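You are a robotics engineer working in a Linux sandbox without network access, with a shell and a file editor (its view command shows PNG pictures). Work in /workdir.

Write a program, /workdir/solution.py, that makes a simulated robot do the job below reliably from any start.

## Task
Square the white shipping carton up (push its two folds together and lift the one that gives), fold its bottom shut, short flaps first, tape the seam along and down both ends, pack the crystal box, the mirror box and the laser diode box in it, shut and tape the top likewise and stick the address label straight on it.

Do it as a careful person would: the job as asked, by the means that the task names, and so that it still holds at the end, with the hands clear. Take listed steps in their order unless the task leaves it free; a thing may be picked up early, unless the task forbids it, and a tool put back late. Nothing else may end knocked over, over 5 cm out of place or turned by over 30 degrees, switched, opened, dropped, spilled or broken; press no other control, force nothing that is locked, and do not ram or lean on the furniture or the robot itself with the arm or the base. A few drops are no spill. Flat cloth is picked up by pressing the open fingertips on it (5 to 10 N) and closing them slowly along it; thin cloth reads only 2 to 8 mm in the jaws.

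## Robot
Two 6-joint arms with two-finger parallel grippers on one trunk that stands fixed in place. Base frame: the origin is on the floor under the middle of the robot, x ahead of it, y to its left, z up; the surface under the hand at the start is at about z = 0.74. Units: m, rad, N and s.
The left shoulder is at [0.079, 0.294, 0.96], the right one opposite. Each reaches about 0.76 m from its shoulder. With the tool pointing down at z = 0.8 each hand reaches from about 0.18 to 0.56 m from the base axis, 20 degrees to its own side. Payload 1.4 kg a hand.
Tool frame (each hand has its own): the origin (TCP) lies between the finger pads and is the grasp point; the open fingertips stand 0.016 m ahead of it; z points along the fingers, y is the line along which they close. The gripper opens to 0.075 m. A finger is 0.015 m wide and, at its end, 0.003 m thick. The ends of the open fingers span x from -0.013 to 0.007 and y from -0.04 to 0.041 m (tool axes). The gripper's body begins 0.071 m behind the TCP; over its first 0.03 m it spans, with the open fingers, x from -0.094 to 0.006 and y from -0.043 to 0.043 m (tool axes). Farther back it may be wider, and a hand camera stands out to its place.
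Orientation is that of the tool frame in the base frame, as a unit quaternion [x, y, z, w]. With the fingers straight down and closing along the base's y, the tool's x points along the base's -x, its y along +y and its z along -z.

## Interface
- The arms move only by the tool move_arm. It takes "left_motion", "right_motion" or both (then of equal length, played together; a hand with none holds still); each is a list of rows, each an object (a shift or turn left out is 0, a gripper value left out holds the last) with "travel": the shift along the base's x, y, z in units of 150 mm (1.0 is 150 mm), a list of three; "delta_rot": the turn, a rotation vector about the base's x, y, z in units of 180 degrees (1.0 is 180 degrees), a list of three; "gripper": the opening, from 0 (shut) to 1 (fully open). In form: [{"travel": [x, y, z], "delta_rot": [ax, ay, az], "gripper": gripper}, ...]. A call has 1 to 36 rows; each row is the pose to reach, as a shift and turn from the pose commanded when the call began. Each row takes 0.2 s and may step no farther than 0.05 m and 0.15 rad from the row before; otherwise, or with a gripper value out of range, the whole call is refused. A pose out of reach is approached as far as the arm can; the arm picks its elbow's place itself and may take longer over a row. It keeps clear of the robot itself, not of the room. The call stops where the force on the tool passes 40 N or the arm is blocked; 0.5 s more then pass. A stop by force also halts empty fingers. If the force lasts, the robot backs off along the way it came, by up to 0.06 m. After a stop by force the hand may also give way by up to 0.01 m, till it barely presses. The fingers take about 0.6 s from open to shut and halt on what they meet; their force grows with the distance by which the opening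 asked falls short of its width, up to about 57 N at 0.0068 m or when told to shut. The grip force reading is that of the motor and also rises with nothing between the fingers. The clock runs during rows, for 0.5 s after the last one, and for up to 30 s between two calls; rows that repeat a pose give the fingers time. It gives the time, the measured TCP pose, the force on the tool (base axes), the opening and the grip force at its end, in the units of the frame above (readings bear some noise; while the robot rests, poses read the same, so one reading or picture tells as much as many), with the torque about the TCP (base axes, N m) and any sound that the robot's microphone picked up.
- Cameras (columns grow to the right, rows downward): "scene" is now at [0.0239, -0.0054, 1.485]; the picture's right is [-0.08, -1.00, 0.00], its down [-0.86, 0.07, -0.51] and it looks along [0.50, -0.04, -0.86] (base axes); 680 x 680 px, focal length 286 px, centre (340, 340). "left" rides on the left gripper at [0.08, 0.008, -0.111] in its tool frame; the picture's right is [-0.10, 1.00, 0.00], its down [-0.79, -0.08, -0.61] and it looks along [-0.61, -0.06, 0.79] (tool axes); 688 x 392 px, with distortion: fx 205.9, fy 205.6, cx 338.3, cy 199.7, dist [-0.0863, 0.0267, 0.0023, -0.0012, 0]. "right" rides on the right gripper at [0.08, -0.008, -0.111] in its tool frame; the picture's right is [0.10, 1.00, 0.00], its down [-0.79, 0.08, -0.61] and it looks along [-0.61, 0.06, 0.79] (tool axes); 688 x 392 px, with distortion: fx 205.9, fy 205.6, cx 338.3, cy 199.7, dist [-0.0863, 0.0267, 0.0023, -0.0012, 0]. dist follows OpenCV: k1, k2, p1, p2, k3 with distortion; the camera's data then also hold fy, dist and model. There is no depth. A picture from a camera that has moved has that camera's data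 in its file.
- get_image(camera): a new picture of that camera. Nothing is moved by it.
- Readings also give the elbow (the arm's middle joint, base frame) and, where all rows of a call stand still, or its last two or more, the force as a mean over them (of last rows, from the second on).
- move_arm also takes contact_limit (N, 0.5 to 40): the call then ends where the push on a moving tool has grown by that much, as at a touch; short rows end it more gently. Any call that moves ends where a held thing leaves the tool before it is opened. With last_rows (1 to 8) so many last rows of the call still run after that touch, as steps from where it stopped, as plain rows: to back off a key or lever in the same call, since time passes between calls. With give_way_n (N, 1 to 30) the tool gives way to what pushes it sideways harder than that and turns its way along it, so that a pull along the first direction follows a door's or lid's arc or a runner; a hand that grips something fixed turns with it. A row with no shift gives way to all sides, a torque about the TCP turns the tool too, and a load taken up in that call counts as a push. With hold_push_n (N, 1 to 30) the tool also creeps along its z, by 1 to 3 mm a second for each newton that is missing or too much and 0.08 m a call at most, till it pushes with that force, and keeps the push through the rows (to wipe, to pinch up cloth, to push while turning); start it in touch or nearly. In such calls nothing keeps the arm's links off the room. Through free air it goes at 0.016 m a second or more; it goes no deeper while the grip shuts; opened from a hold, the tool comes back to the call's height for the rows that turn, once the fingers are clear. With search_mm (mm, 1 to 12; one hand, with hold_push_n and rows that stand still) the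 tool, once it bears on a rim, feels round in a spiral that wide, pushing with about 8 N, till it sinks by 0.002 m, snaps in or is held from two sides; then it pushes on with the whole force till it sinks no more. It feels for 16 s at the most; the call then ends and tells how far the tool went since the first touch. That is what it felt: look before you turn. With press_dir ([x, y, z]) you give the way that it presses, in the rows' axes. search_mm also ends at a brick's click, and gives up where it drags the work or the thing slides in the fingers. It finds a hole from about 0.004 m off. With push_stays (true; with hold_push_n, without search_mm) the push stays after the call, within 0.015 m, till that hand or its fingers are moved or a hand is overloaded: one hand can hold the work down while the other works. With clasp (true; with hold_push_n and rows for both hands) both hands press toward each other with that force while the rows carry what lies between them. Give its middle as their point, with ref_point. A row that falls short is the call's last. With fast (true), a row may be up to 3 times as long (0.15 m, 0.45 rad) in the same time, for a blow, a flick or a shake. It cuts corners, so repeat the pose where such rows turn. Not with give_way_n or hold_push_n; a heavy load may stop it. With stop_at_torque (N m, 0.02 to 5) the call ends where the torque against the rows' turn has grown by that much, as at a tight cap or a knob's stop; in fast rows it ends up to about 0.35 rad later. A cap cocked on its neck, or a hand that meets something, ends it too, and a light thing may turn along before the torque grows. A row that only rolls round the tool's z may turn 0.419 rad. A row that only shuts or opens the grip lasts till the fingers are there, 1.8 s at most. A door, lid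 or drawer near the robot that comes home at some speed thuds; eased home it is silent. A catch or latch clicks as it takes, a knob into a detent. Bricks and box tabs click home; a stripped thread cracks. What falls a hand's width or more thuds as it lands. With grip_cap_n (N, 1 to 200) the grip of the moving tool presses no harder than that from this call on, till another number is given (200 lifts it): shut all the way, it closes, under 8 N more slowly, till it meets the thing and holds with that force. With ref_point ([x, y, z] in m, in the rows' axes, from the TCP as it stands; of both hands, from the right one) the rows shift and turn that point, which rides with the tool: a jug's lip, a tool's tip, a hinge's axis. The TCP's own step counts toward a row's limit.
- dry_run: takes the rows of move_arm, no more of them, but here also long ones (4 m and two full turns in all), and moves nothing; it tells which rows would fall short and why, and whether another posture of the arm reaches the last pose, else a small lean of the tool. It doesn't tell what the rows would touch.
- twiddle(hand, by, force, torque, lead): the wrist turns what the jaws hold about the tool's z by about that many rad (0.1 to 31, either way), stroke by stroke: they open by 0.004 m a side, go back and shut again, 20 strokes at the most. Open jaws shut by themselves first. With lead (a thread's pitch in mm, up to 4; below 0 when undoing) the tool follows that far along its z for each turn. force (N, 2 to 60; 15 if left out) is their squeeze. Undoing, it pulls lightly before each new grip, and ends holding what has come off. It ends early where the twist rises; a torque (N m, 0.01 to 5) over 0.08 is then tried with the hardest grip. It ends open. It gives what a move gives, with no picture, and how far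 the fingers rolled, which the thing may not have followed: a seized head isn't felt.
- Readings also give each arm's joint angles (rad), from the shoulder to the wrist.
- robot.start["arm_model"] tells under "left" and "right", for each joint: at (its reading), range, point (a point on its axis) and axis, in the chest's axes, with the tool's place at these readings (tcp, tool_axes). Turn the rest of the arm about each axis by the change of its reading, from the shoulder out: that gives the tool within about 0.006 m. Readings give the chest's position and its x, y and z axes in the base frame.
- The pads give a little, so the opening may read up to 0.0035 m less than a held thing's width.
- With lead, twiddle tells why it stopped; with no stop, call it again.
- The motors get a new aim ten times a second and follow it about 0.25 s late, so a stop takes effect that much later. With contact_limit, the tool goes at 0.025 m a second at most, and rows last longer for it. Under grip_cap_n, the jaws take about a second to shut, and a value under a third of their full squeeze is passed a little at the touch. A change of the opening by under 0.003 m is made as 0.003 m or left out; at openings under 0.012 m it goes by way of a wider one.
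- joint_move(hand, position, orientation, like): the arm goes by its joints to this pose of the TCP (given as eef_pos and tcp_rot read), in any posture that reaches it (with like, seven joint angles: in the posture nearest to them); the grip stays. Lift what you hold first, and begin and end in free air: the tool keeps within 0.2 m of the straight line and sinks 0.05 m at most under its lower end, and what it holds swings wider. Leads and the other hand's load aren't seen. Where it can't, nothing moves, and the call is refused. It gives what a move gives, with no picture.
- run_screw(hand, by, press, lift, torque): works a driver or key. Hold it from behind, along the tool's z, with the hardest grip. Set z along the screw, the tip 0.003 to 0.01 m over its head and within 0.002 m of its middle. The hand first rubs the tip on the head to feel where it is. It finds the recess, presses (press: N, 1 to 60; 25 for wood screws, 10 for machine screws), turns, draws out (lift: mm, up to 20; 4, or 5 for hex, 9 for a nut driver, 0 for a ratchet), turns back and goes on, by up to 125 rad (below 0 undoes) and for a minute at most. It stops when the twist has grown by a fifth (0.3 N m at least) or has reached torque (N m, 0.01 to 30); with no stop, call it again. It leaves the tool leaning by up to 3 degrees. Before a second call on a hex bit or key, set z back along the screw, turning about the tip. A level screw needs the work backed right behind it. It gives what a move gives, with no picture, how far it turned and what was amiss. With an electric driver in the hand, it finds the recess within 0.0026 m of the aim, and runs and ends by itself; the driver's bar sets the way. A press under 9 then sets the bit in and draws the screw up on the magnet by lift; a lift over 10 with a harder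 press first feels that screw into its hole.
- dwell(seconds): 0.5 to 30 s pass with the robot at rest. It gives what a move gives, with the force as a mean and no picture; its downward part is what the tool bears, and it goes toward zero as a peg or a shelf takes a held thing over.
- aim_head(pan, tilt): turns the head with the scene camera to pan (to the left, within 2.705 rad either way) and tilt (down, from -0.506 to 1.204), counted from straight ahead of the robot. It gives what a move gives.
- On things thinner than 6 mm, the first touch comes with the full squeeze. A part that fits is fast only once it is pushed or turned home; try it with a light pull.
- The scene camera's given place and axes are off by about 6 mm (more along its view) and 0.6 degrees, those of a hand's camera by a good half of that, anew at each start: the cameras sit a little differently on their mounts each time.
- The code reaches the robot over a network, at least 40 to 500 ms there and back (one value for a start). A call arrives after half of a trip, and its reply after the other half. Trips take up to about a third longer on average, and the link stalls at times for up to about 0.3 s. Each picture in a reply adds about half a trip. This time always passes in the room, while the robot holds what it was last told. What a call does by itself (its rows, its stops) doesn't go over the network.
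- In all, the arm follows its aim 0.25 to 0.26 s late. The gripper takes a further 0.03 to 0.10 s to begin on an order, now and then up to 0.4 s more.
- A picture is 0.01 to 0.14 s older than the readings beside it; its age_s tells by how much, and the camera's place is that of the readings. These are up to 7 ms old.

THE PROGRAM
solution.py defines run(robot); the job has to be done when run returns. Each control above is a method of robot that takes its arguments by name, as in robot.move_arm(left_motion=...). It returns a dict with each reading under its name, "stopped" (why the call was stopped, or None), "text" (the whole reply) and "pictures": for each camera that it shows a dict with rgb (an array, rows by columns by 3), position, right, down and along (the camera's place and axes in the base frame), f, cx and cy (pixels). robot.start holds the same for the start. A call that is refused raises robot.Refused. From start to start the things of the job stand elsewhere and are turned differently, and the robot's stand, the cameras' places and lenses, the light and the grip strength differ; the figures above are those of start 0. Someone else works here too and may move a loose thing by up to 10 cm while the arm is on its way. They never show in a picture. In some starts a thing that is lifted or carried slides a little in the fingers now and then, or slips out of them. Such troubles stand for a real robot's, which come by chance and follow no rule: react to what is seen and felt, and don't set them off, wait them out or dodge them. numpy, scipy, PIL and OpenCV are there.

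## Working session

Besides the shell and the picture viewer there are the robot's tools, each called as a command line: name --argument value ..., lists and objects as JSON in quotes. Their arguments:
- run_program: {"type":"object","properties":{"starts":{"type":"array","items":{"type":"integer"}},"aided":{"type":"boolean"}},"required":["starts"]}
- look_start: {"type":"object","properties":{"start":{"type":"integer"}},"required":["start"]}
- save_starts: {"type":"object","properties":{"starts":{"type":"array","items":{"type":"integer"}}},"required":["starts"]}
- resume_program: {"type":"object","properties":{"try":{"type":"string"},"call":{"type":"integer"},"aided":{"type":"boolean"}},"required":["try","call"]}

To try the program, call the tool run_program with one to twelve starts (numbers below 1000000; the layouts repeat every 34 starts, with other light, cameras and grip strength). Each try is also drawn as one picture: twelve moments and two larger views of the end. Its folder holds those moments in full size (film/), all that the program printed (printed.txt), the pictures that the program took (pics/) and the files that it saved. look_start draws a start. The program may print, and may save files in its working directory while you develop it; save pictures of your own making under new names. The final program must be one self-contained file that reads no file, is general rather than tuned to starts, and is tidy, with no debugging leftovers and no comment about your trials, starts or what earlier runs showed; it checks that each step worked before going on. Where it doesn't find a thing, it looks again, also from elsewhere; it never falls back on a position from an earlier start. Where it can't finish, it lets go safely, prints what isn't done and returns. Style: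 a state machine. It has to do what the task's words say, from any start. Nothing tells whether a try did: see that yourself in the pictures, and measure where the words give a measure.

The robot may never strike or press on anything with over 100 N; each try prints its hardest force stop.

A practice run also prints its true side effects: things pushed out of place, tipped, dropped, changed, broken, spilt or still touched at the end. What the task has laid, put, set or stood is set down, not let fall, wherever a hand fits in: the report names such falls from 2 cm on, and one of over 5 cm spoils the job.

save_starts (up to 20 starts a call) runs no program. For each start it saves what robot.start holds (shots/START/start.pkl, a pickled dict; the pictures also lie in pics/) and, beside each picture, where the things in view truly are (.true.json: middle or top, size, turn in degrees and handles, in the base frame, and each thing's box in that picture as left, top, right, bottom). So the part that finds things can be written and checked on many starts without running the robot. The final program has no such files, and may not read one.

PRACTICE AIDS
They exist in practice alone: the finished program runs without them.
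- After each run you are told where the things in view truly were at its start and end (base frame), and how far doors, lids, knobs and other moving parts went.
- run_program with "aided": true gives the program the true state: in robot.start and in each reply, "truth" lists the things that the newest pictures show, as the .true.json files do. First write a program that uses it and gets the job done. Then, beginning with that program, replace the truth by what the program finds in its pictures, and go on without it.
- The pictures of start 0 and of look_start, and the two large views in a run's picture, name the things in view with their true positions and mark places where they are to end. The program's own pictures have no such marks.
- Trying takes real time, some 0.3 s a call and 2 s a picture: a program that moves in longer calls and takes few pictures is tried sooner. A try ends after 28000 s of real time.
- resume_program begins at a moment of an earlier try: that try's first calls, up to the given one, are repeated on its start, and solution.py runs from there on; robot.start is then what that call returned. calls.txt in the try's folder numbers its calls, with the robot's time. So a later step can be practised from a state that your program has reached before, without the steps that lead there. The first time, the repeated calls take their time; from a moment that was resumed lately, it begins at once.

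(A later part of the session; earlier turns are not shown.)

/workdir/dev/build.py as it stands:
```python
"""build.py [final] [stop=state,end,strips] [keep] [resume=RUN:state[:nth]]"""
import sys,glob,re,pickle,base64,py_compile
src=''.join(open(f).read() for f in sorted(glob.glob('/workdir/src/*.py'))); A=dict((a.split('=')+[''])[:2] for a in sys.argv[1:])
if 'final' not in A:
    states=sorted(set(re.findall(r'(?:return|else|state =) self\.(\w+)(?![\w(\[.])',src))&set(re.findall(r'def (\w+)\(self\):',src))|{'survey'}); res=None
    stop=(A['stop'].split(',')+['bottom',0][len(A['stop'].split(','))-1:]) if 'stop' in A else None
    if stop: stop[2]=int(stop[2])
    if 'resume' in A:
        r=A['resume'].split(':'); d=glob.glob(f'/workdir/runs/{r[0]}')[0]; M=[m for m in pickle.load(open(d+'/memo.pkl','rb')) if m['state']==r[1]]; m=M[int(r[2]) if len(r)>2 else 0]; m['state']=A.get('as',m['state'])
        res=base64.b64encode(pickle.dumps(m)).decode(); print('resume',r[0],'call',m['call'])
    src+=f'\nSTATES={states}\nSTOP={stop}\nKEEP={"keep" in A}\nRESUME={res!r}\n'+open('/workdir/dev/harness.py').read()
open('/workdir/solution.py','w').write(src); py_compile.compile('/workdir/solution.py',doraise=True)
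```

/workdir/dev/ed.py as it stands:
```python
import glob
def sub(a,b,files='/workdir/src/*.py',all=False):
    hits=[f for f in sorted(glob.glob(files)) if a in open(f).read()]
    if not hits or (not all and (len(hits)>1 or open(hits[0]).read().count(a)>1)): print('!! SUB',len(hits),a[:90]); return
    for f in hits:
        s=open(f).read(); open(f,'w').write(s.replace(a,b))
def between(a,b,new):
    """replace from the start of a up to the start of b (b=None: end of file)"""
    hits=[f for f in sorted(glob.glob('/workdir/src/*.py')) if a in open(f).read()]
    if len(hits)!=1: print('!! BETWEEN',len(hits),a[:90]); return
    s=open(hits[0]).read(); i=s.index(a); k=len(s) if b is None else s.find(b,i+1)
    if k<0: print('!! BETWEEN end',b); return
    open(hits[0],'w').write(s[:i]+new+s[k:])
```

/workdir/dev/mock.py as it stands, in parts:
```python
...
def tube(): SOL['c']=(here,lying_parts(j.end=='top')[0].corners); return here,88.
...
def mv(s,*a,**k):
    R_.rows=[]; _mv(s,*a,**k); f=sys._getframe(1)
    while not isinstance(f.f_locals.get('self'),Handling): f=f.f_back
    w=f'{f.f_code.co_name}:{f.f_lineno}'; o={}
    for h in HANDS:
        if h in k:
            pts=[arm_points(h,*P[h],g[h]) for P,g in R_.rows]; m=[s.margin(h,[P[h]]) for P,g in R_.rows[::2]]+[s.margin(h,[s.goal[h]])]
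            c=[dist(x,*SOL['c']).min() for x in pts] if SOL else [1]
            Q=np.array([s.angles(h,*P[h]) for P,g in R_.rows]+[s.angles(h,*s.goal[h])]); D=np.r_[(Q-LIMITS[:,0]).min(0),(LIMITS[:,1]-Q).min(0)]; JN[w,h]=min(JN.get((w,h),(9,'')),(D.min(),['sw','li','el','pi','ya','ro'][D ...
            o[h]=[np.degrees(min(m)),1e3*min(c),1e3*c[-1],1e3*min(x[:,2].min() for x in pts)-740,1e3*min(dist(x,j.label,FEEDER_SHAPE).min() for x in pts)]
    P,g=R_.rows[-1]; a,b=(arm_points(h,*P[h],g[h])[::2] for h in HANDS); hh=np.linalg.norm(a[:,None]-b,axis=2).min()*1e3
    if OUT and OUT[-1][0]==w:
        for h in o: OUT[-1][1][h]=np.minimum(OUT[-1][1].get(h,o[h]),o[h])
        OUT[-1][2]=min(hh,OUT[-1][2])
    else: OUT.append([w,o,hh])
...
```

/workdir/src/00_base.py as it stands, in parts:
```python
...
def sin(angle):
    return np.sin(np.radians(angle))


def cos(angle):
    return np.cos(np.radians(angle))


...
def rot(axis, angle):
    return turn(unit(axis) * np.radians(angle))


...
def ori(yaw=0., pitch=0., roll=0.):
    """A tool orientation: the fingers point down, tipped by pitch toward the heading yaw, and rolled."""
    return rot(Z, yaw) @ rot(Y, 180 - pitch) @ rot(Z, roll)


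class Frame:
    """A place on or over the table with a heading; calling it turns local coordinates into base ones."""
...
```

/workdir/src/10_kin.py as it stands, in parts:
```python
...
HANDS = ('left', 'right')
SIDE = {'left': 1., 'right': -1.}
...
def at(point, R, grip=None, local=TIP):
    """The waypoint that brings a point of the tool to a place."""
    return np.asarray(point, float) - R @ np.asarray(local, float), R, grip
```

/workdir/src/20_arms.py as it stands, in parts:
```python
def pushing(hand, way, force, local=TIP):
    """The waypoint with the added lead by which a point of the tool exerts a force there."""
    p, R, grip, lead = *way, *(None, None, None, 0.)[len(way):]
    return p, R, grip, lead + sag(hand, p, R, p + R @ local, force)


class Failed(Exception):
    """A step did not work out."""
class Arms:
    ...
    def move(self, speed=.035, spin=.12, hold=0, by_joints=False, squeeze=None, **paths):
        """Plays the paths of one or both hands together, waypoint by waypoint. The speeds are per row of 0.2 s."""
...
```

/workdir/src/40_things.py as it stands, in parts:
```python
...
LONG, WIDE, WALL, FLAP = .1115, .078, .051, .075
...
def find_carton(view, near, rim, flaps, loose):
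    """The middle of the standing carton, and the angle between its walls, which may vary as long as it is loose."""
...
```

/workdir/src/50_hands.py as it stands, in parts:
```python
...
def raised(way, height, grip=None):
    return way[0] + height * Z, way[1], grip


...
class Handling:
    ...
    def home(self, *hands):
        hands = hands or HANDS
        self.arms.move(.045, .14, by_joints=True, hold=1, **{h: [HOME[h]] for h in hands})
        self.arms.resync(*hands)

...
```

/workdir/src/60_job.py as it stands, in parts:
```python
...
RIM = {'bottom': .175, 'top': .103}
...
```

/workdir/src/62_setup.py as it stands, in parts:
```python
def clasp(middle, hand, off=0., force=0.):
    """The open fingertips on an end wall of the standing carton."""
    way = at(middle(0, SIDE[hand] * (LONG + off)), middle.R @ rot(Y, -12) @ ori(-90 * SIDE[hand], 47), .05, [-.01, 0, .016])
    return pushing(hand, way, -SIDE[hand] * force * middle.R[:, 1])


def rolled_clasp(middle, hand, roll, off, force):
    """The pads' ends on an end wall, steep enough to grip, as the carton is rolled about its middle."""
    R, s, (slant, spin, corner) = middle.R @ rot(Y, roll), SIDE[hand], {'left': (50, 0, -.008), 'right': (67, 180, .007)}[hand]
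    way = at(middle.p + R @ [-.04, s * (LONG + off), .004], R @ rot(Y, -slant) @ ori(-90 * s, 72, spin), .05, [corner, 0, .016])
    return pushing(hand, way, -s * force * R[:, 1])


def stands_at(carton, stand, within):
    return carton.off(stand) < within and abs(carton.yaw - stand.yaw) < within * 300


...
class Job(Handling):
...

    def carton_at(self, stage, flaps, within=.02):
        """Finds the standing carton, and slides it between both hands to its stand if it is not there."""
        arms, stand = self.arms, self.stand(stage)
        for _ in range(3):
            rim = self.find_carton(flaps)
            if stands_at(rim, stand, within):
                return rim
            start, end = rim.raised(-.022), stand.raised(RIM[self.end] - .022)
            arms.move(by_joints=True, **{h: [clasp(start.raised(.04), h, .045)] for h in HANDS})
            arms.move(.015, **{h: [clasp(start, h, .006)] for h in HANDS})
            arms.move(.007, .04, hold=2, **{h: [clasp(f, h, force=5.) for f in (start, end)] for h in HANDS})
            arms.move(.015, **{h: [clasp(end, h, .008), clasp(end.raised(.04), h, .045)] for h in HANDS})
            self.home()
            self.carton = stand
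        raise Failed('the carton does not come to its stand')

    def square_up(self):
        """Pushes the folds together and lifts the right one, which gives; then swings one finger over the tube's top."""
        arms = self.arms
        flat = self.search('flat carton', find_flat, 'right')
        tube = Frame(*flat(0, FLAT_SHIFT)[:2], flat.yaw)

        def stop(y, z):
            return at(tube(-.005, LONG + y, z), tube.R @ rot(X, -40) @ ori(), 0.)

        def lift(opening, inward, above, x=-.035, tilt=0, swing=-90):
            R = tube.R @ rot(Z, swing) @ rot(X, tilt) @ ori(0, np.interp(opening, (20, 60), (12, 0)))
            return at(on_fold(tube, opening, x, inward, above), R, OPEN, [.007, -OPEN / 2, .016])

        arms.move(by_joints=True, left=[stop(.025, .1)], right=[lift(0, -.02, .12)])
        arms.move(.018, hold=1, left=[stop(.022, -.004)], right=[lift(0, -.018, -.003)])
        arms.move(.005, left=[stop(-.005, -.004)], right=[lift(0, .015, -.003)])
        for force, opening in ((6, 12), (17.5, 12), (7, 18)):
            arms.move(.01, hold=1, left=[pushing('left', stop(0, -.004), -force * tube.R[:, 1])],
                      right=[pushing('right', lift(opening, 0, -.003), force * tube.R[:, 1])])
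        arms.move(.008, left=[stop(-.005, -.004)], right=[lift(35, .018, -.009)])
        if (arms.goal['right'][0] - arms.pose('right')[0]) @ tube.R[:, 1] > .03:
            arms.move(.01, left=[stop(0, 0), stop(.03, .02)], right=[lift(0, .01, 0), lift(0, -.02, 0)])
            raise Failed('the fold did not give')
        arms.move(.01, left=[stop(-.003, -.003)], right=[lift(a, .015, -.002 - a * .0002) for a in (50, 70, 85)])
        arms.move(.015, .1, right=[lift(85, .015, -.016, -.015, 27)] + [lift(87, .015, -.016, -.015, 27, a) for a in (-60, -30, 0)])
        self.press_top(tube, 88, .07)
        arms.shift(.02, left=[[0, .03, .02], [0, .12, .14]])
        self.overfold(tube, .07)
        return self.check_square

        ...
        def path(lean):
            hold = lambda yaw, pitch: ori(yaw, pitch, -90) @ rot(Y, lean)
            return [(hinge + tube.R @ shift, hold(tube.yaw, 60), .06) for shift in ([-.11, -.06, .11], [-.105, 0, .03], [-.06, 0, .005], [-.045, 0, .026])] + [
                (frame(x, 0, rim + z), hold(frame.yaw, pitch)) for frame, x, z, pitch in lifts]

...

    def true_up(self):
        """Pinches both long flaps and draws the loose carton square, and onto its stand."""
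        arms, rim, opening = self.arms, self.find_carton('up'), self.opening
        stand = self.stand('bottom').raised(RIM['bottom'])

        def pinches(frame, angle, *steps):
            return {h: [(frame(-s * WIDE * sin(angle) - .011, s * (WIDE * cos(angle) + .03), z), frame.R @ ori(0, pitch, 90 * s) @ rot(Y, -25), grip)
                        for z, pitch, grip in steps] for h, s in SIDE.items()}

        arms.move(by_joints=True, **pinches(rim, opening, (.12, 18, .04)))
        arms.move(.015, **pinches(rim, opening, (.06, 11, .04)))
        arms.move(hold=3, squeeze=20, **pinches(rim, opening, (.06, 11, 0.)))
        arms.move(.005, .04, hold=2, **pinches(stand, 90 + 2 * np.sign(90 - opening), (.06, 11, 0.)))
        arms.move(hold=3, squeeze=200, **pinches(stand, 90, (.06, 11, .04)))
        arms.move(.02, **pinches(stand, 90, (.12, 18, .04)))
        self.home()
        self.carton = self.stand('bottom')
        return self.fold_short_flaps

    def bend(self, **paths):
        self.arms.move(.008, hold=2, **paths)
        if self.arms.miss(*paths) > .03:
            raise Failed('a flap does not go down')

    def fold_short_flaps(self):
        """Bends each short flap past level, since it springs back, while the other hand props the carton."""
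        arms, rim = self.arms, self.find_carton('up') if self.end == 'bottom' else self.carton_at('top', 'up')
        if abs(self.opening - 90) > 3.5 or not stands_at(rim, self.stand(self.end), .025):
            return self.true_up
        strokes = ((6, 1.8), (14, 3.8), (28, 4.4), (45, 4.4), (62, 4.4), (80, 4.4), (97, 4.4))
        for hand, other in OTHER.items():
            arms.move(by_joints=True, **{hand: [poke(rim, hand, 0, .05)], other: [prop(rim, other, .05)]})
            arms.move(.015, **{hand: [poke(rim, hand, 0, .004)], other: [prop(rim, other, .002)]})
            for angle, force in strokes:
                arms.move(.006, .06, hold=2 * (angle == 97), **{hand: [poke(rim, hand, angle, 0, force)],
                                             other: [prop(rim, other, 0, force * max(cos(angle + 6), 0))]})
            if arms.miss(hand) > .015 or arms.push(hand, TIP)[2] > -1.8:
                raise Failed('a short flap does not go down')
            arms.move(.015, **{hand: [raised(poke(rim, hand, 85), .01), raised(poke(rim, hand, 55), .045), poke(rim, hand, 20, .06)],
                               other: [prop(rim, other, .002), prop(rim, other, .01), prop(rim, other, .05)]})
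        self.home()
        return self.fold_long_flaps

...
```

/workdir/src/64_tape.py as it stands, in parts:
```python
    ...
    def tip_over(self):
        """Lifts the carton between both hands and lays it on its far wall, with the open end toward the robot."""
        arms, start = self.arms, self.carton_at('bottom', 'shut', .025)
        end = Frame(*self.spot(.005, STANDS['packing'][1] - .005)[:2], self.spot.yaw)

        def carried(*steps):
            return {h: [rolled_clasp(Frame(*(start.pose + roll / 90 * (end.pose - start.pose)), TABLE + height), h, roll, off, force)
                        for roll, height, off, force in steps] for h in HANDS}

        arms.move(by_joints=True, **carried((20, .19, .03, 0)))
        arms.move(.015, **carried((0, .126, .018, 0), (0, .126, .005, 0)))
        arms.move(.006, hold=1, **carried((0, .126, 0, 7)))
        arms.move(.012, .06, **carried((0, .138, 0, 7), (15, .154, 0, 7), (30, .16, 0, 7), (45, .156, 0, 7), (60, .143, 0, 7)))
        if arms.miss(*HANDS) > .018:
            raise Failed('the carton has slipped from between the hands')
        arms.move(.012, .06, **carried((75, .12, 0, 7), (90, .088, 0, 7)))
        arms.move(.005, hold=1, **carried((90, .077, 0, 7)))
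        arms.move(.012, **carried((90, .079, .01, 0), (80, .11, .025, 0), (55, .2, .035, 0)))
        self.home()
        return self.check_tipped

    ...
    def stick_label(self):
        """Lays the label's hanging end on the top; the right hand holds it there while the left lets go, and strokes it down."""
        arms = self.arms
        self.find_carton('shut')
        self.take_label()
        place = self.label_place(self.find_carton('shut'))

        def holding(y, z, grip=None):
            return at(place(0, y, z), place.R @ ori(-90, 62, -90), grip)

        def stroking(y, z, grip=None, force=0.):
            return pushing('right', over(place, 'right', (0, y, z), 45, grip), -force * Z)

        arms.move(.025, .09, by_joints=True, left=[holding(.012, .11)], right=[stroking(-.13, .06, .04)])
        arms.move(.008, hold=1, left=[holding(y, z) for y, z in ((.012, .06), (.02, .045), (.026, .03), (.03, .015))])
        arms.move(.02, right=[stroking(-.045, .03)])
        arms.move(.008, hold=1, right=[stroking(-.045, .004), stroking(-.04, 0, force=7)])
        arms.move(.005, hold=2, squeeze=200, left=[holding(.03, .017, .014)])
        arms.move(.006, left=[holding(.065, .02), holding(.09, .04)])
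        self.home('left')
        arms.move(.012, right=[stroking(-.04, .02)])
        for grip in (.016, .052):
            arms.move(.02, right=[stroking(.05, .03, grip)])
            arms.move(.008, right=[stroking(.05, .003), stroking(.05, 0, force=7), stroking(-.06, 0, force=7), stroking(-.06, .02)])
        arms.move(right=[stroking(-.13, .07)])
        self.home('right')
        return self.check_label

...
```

```bash
cd /workdir; python3 - <<'E'
import sys; sys.path.insert(0,'dev')
from ed import *
between('def clasp(middle','def rolled_clasp','')
sub('rolled_clasp','clasp',all=True)
between('    def carton_at(self','    def square_up','''    def carton_at(self, stage, flaps, within=.02):
        """Finds the standing carton, and brings it onto its stand with square corners if it is not so."""
        stand = self.stand(stage)
        for _ in range(4):
            rim = self.find_carton(flaps)
            if stands_at(rim, stand, within) and abs(self.opening - 90) < 3.5:
                return rim
            (self.draw_carton if flaps == 'up' else self.shove_carton)(rim, stand.raised(RIM[self.end]))
            self.home()
            self.carton = stand
        raise Failed('the carton does not come to its stand')

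    def draw_carton(self, rim, target):
        """Pinches both long flaps and draws the carton along by them."""
        def pinches(frame, opening, *steps):
            return {h: [(frame(x - s * WIDE * sin(opening), s * (WIDE * cos(opening) + .03), z), frame.R @ ori(0, pitch, 90 * s) @ rot(Y, -25), grip)
                        for x, z, pitch, grip in steps] for h, s in SIDE.items()}

        arms, over_it, round_it, shut = self.arms, (-.008, .12, 18, .06), (-.005, .06, 11, .06), (-.011, .06, 11, 0.)
        arms.move(by_joints=True, **pinches(rim, self.opening, over_it))
        arms.move(.015, **pinches(rim, self.opening, round_it))
        arms.move(hold=4, squeeze=20, **pinches(rim, self.opening, shut))
        arms.move(.006, .04, hold=2, **pinches(target, 90 + 2 * np.sign(90 - self.opening), shut))
        arms.move(hold=3, squeeze=200, **pinches(target, 90, round_it))
        arms.move(.02, **pinches(target, 90, over_it))

    def shove_carton(self, rim, target):
        """Slides the shut carton along between both hands."""
        def clasps(frame, *steps):
            return {h: [clasp(frame.raised(z), h, *step) for z, *step in steps] for h in HANDS}

        self.arms.move(by_joints=True, **clasps(rim, (.03, 20, .03, 0)))
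        self.arms.move(.015, **clasps(rim, (-.03, 0, .018, 0), (-.03, 0, .005, 0)))
        for frame in (rim, target):
            self.arms.move(.006, .04, hold=1, **clasps(frame, (-.03, 0, 0, 7)))
        self.arms.move(.012, **clasps(target, (-.03, 0, .018, 0), (.03, 20, .03, 0)))

''')
between('    def true_up(self)','    def bend(self','')
between("        arms, rim = self.arms, self.find_carton('up') if self.end == 'bottom' else","        strokes = ((6, 1.8)","        arms, rim = self.arms, self.carton_at(self.end, 'up', .025)\n")
sub("self.carton_at('bottom', 'shut', .025)","self.carton_at('bottom', 'shut', .035)")
sub("return at(tube(-.005, LONG + y, z), tube.R @ rot(X, -40) @ ori(), 0.)","return at(tube(-.025, LONG + y, z), tube.R @ rot(X, -40) @ ori(0, 25), 0.)")
sub("arms.move(.005, left=[stop(-.005, -.004)], right=[lift(0, .015, -.003)])","arms.move(.005, left=[pushing('left', stop(-.008, -.004), -1.5 * Z)], right=[lift(0, .03, -.002)])")
between("        arms.move(.012, right=[stroking(-.04, .02)])","        arms.move(right=[stroking(-.13, .07)])","""        arms.move(.012, right=[stroking(-.04, .015)])
        for grip, places in ((.02, np.linspace(-.04, .048, 7)), (.052, np.linspace(.048, -.05, 8))):
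            arms.move(.008, right=[way for y in places for way in (stroking(y, .012, grip), stroking(y, .002), stroking(y, 0, force=7),
                                                                  stroking(y, 0, force=7), stroking(y, .002), stroking(y, .012))])
""")
sub("stroking(","patting(",all=True)
sub("while the left lets go, and strokes it down.","while the left lets go, and pats it down.")
E
cat dev/mock_extra.py; for L in ".523,.136,-13" ".499,.163,0" ".448,.225,1" ".49,.165,14" ".425,.205,13" ".585,.09,-21"; do echo "## $L"; SET="j.label=Frame($L)" python3 dev/mock.py square_up | tail -n +2; done
```

```text
refit_held=lambda v,p,t,h:h
_push=j.arms.push; j.arms.push=lambda h,*a: np.array([0,0,-3.]) if a else _push(h)
shows_inside=lambda v,c,n:n==next(k for k in PACKING if k in j.boxes)
## .523,.136,-13
square_up:1146 l[40,99,99,-7,22] r[37,99,99,-2,99] 
square_up:1147 l[41,99,99,-7,17] r[35,99,99,-2,99] 
square_up:1149 l[43,99,99,-7,17] r[36,99,99,4,99] 
square_up:1151 l[43,99,99,-7,17] r[35,99,99,48,99] 
square_up:1155 l[43,99,99,-7,17] r[22,99,99,83,99] 
square_up:1158 l[37,99,99,3,23] 
home:800 l[10,99,99,99,99]pi+ r[12,99,99,99,99] 
## .499,.163,0
square_up:1146 l[40,99,99,-7,5] r[37,99,99,-2,99] 
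square_up:1147 l[41,99,99,-7,5] r[35,99,99,-2,99] 
square_up:1149 l[43,99,99,-7,5] r[36,99,99,4,99] 
square_up:1151 l[43,99,99,-7,5] r[35,99,99,48,99] 
square_up:1155 l[43,99,99,-7,5] r[22,99,99,83,99] 
square_up:1158 l[37,99,99,3,5] 
home:800 l[10,99,99,99,84]pi+ r[12,99,99,99,99] 
## .448,.225,1
square_up:1146 l[40,99,99,-7,10] r[37,99,99,-2,99] 
square_up:1147 l[41,99,99,-7,13] r[35,99,99,-2,99] 
square_up:1149 l[43,99,99,-7,32] r[36,99,99,4,99] 
square_up:1151 l[43,99,99,-7,32] r[35,99,99,48,99] 
square_up:1155 l[43,99,99,-7,35] r[22,99,99,83,99] 
square_up:1158 l[37,99,99,3,19] 
home:800 l[10,99,99,99,66]pi+ r[12,99,99,99,99] 
## .49,.165,14
square_up:1146 l[40,99,99,-7,1] r[37,99,99,-2,99] 
square_up:1147 l[41,99,99,-7,2] r[35,99,99,-2,99] 
square_up:1149 l[43,99,99,-7,6] r[36,99,99,4,99] 
square_up:1151 l[43,99,99,-7,7] r[35,99,99,48,99] 
square_up:1155 l[43,99,99,-7,7] r[22,99,99,83,99] 
square_up:1158 l[37,99,99,3,3] 
home:800 l[10,99,99,99,79]pi+ r[12,99,99,99,99] 
## .425,.205,13
square_up:1146 l[40,99,99,-7,-7] r[37,99,99,-2,99] 
square_up:1147 l[41,99,99,-7,-6] r[35,99,99,-2,99] 
square_up:1149 l[43,99,99,-7,10] r[36,99,99,4,99] 
square_up:1151 l[43,99,99,-7,10] r[35,99,99,48,99] 
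square_up:1155 l[43,99,99,-7,13] r[22,99,99,83,99] 
square_up:1158 l[37,99,99,3,0] 
home:800 l[10,99,99,99,64]pi+ r[12,99,99,99,99] 
## .585,.09,-21
square_up:1146 l[40,99,99,-7,83] r[37,99,99,-2,99] 
square_up:1147 l[41,99,99,-7,77] r[35,99,99,-2,99] 
square_up:1149 l[43,99,99,-7,77] r[36,99,99,4,99] 
square_up:1151 l[43,99,99,-7,78] r[35,99,99,48,99] 
square_up:1155 l[43,99,99,-7,78] r[22,99,99,83,99] 
square_up:1158 l[37,99,99,3,84] 
home:800 l[10,99,99,99,99]pi+ r[12,99,99,99,99] 
```

```bash
cd /workdir; python3 - <<'E'
import sys; sys.path.insert(0,'dev')
from ed import *
sub("return at(tube(-.025, LONG + y, z), tube.R @ rot(X, -40) @ ori(0, 25), 0.)","return at(tube(-.033, LONG + y, z), tube.R @ rot(X, -38) @ ori(0, 32), 0.)")
E
for L in ".499,.163,0" ".49,.165,14" ".425,.205,13"; do echo "## $L"; SET="j.label=Frame($L)" python3 dev/mock.py square_up bottom .005 .022 0| sed -n '2,3p;7p'; done
cat >> dev/mock_extra.py <<'E'
_ca=j.carton_at
if not os.environ.get('CA'):
    def ca(st,fl,*a): j.carton=Frame(*j.stand(st).pose+d); return j.find_carton(fl)
    j.carton_at=ca
j.draw_test=lambda: j.draw_carton(j.stand('packing').raised(RIM[j.end]),j.stand('top').raised(RIM[j.end]))
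j.shove_test=lambda: j.shove_carton(j.stand('packing').raised(RIM[j.end]),j.stand('top').raised(RIM[j.end]))
E
for L in ".499,.163,0" ".425,.205,13"; do echo "#### $L"; for s in "draw_test top" "shove_test bottom" "fold_short_flaps,fold_long_flaps bottom .005 .015 0" "fold_short_flaps,fold_long_flaps top 0 0 0" "tip_over bottom" "stick_label top .02 -.035 0" "tape bottom .005 .015 0" "tape top .02 -.035 0" "turn_carton top .02 -.035 0" "turn_carton bottom .005 .015 0"; do echo "## $s"; SET="j.label=Frame($L); j.eyes.look=lambda *a:type('V',(),dict(share=lambda *a:0))()" python3 dev/mock.py $s 2>&1 | tail -n +2 | grep -v "^home" | grep -E "l\[[-0-9]+,[-0-9]+,[-0-9]+,[-0-9]+,(-[0-9]+|[0-9]|1[0-4])\]|Error|\[(-[0-9]+|[0-3]),"; done; done
```

```text
## .499,.163,0
square_up:1146 l[32,99,99,-8,23] r[36,99,99,-2,99] 
square_up:1147 l[33,99,99,-8,23] r[32,99,99,-2,99] 
square_up:1158 l[29,99,99,2,23] 
## .49,.165,14
square_up:1146 l[32,99,99,-8,13] r[36,99,99,-2,99] 
square_up:1147 l[33,99,99,-8,13] r[32,99,99,-2,99] 
square_up:1158 l[29,99,99,2,15] 
## .425,.205,13
square_up:1146 l[32,99,99,-8,-16] r[36,99,99,-2,99] 
square_up:1147 l[33,99,99,-8,-13] r[32,99,99,-2,99] 
square_up:1158 l[29,99,99,2,-6] 
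#### .499,.163,0
## draw_test top
## shove_test bottom
shove_carton:1130 l[23,99,99,93,22] r[-6,99,99,74,99]pi+ 
## fold_short_flaps,fold_long_flaps bottom .005 .015 0
## fold_short_flaps,fold_long_flaps top 0 0 0
fold_short_flaps:1236 l[33,0,49,84,12] r[13,-64,33,99,99] 
## tip_over bottom
tip_over:1429 l[11,14,14,56,14]ya- r[8,-14,-14,33,99]pi+ 
tip_over:1430 l[11,24,63,58,16]ya- r[2,-4,46,35,99]pi+ 
## stick_label top .02 -.035 0
AttributeError: 'NoneType' object has no attribute 'share'
## tape bottom .005 .015 0
shut_flaps:1314 r[1,-33,37,99,99]pi+ 
## tape top .02 -.035 0
## turn_carton top .02 -.035 0
## turn_carton bottom .005 .015 0
#### .425,.205,13
## draw_test top
## shove_test bottom
shove_carton:1130 l[23,99,99,93,21] r[-6,99,99,74,99]pi+ 
## fold_short_flaps,fold_long_flaps bottom .005 .015 0
## fold_short_flaps,fold_long_flaps top 0 0 0
fold_long_flaps:1277 l[19,-24,-24,68,1] 
fold_long_flaps:1280 l[14,-11,27,68,14] 
fold_long_flaps:1281 l[15,-16,-16,78,14] 
## tip_over bottom
tip_over:1423 l[16,4,4,74,-1] r[4,5,5,55,99]ya+ 
tip_over:1424 l[16,0,0,74,-1] r[4,0,0,55,99]ya+ 
tip_over:1425 l[17,0,9,80,4] r[4,-7,-7,61,99]ya+ 
tip_over:1428 l[11,9,14,67,-8]ya- r[8,-14,-14,44,99]pi+ 
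tip_over:1429 l[11,14,14,56,-19]ya- r[8,-14,-14,33,99]pi+ 
tip_over:1430 l[11,24,63,58,-17]ya- r[2,-4,46,35,99]pi+ 
## stick_label top .02 -.035 0
AttributeError: 'NoneType' object has no attribute 'share'
## tape bottom .005 .015 0
shut_flaps:1314 r[1,-33,37,99,99]pi+ 
## tape top .02 -.035 0
## turn_carton top .02 -.035 0
## turn_carton bottom .005 .015 0
```

```bash
cd /workdir; sed -i "s/1e3\*min(dist(x,j.label,FEEDER_SHAPE).min() for x in pts)/1e3*min(dist(x,j.label,F.corners).min() for x in pts for F in FEEDER)/" dev/mock.py
cat > dev/feed.sh <<'E'
# feed.sh label-frame [spot dx dy]
for s in "square_up bottom .005 .022 0" "fold_short_flaps,fold_long_flaps top 0 0 0" "tip_over bottom" "tape top .02 -.035 0" "tape bottom .005 .015 0" "turn_carton top .02 -.035 0"  "turn_carton bottom .005 .015 0"; do SET="j.label=Frame($1); j.spot.p+=[${2:-0},${3:-0},0]; j.carton=here=Frame(*j.spot(*d[:2])[:2],0)" python3 dev/mock.py $s 2>&1 | tail -n +2 | grep -v "^home" | grep -E "l\[[-0-9]+,[-0-9]+,[-0-9]+,[-0-9]+,(-[0-9]+|[0-9]|1[0-2])\]|Error|\[(-[0-9]+|[0-3]),"; done
E
for L in ".499,.163,0" ".448,.225,1" ".425,.205,13" ".49,.165,14"; do echo "## $L"; bash dev/feed.sh $L; done; echo shifted; bash dev/feed.sh .425,.205,13 0 -.02
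```

```text
## .499,.163,0
tip_over:1430 l[11,24,63,58,18]ya- r[2,-4,46,35,99]pi+ 
shut_flaps:1314 r[1,-33,37,99,99]pi+ 
## .448,.225,1
square_up:1146 l[32,99,99,-8,9] r[36,99,99,-2,99] 
square_up:1147 l[33,99,99,-8,11] r[32,99,99,-2,99] 
tip_over:1423 l[16,4,4,74,4] r[4,5,5,55,99]ya+ 
tip_over:1424 l[16,0,0,74,5] r[4,0,0,55,99]ya+ 
tip_over:1425 l[17,0,9,80,11] r[4,-7,-7,61,99]ya+ 
tip_over:1428 l[11,9,14,67,0]ya- r[8,-14,-14,44,99]pi+ 
tip_over:1429 l[11,14,14,56,2]ya- r[8,-14,-14,33,99]pi+ 
tip_over:1430 l[11,24,63,58,0]ya- r[2,-4,46,35,99]pi+ 
shut_flaps:1314 r[1,-33,37,99,99]pi+ 
## .425,.205,13
square_up:1146 l[32,99,99,-8,-4] r[36,99,99,-2,99] 
square_up:1147 l[33,99,99,-8,-4] r[32,99,99,-2,99] 
square_up:1149 l[35,99,99,-8,3] r[33,99,99,4,99] 
square_up:1151 l[35,99,99,-8,4] r[32,99,99,48,99] 
square_up:1155 l[36,99,99,-8,6] r[19,99,99,83,99] 
square_up:1158 l[29,99,99,2,4] 
fold_long_flaps:1277 l[19,-24,-24,68,2] 
tip_over:1423 l[16,4,4,74,0] r[4,5,5,55,99]ya+ 
tip_over:1424 l[16,0,0,74,0] r[4,0,0,55,99]ya+ 
tip_over:1425 l[17,0,9,80,5] r[4,-7,-7,61,99]ya+ 
tip_over:1428 l[11,9,14,67,0]ya- r[8,-14,-14,44,99]pi+ 
tip_over:1429 l[11,14,14,56,-1]ya- r[8,-14,-14,33,99]pi+ 
tip_over:1430 l[11,24,63,58,-3]ya- r[2,-4,46,35,99]pi+ 
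shut_flaps:1314 r[1,-33,37,99,99]pi+ 
## .49,.165,14
tip_over:1430 l[11,24,63,58,13]ya- r[2,-4,46,35,99]pi+ 
shut_flaps:1314 r[1,-33,37,99,99]pi+ 
shifted
square_up:1146 l[34,99,99,-8,1] r[36,99,99,-2,99] 
square_up:1147 l[35,99,99,-8,4] r[35,99,99,-2,99] 
fold_short_flaps:1229 l[35,34,49,99,61] r[2,46,46,99,99]ro- 
fold_long_flaps:1277 l[20,-24,-24,68,12] 
tip_over:1423 l[15,4,4,74,0] r[5,5,5,55,99]ya+ 
tip_over:1424 l[15,0,0,74,5] r[5,0,0,55,99]ya+ 
tip_over:1425 l[17,0,9,80,10] r[5,-7,-7,61,99]ya+ 
tip_over:1428 l[12,9,14,67,0] r[3,-14,-14,44,99]pi+ 
tip_over:1429 l[12,14,14,56,2] r[3,-14,-14,33,99]pi+ 
tip_over:1430 l[12,24,63,58,0] r[-3,-4,45,35,99]pi+ 
shut_flaps:1314 r[-1,-33,37,99,99]pi+ 
```

```bash
cd /workdir; python3 dev/build.py keep
```

```text
(no output)
```

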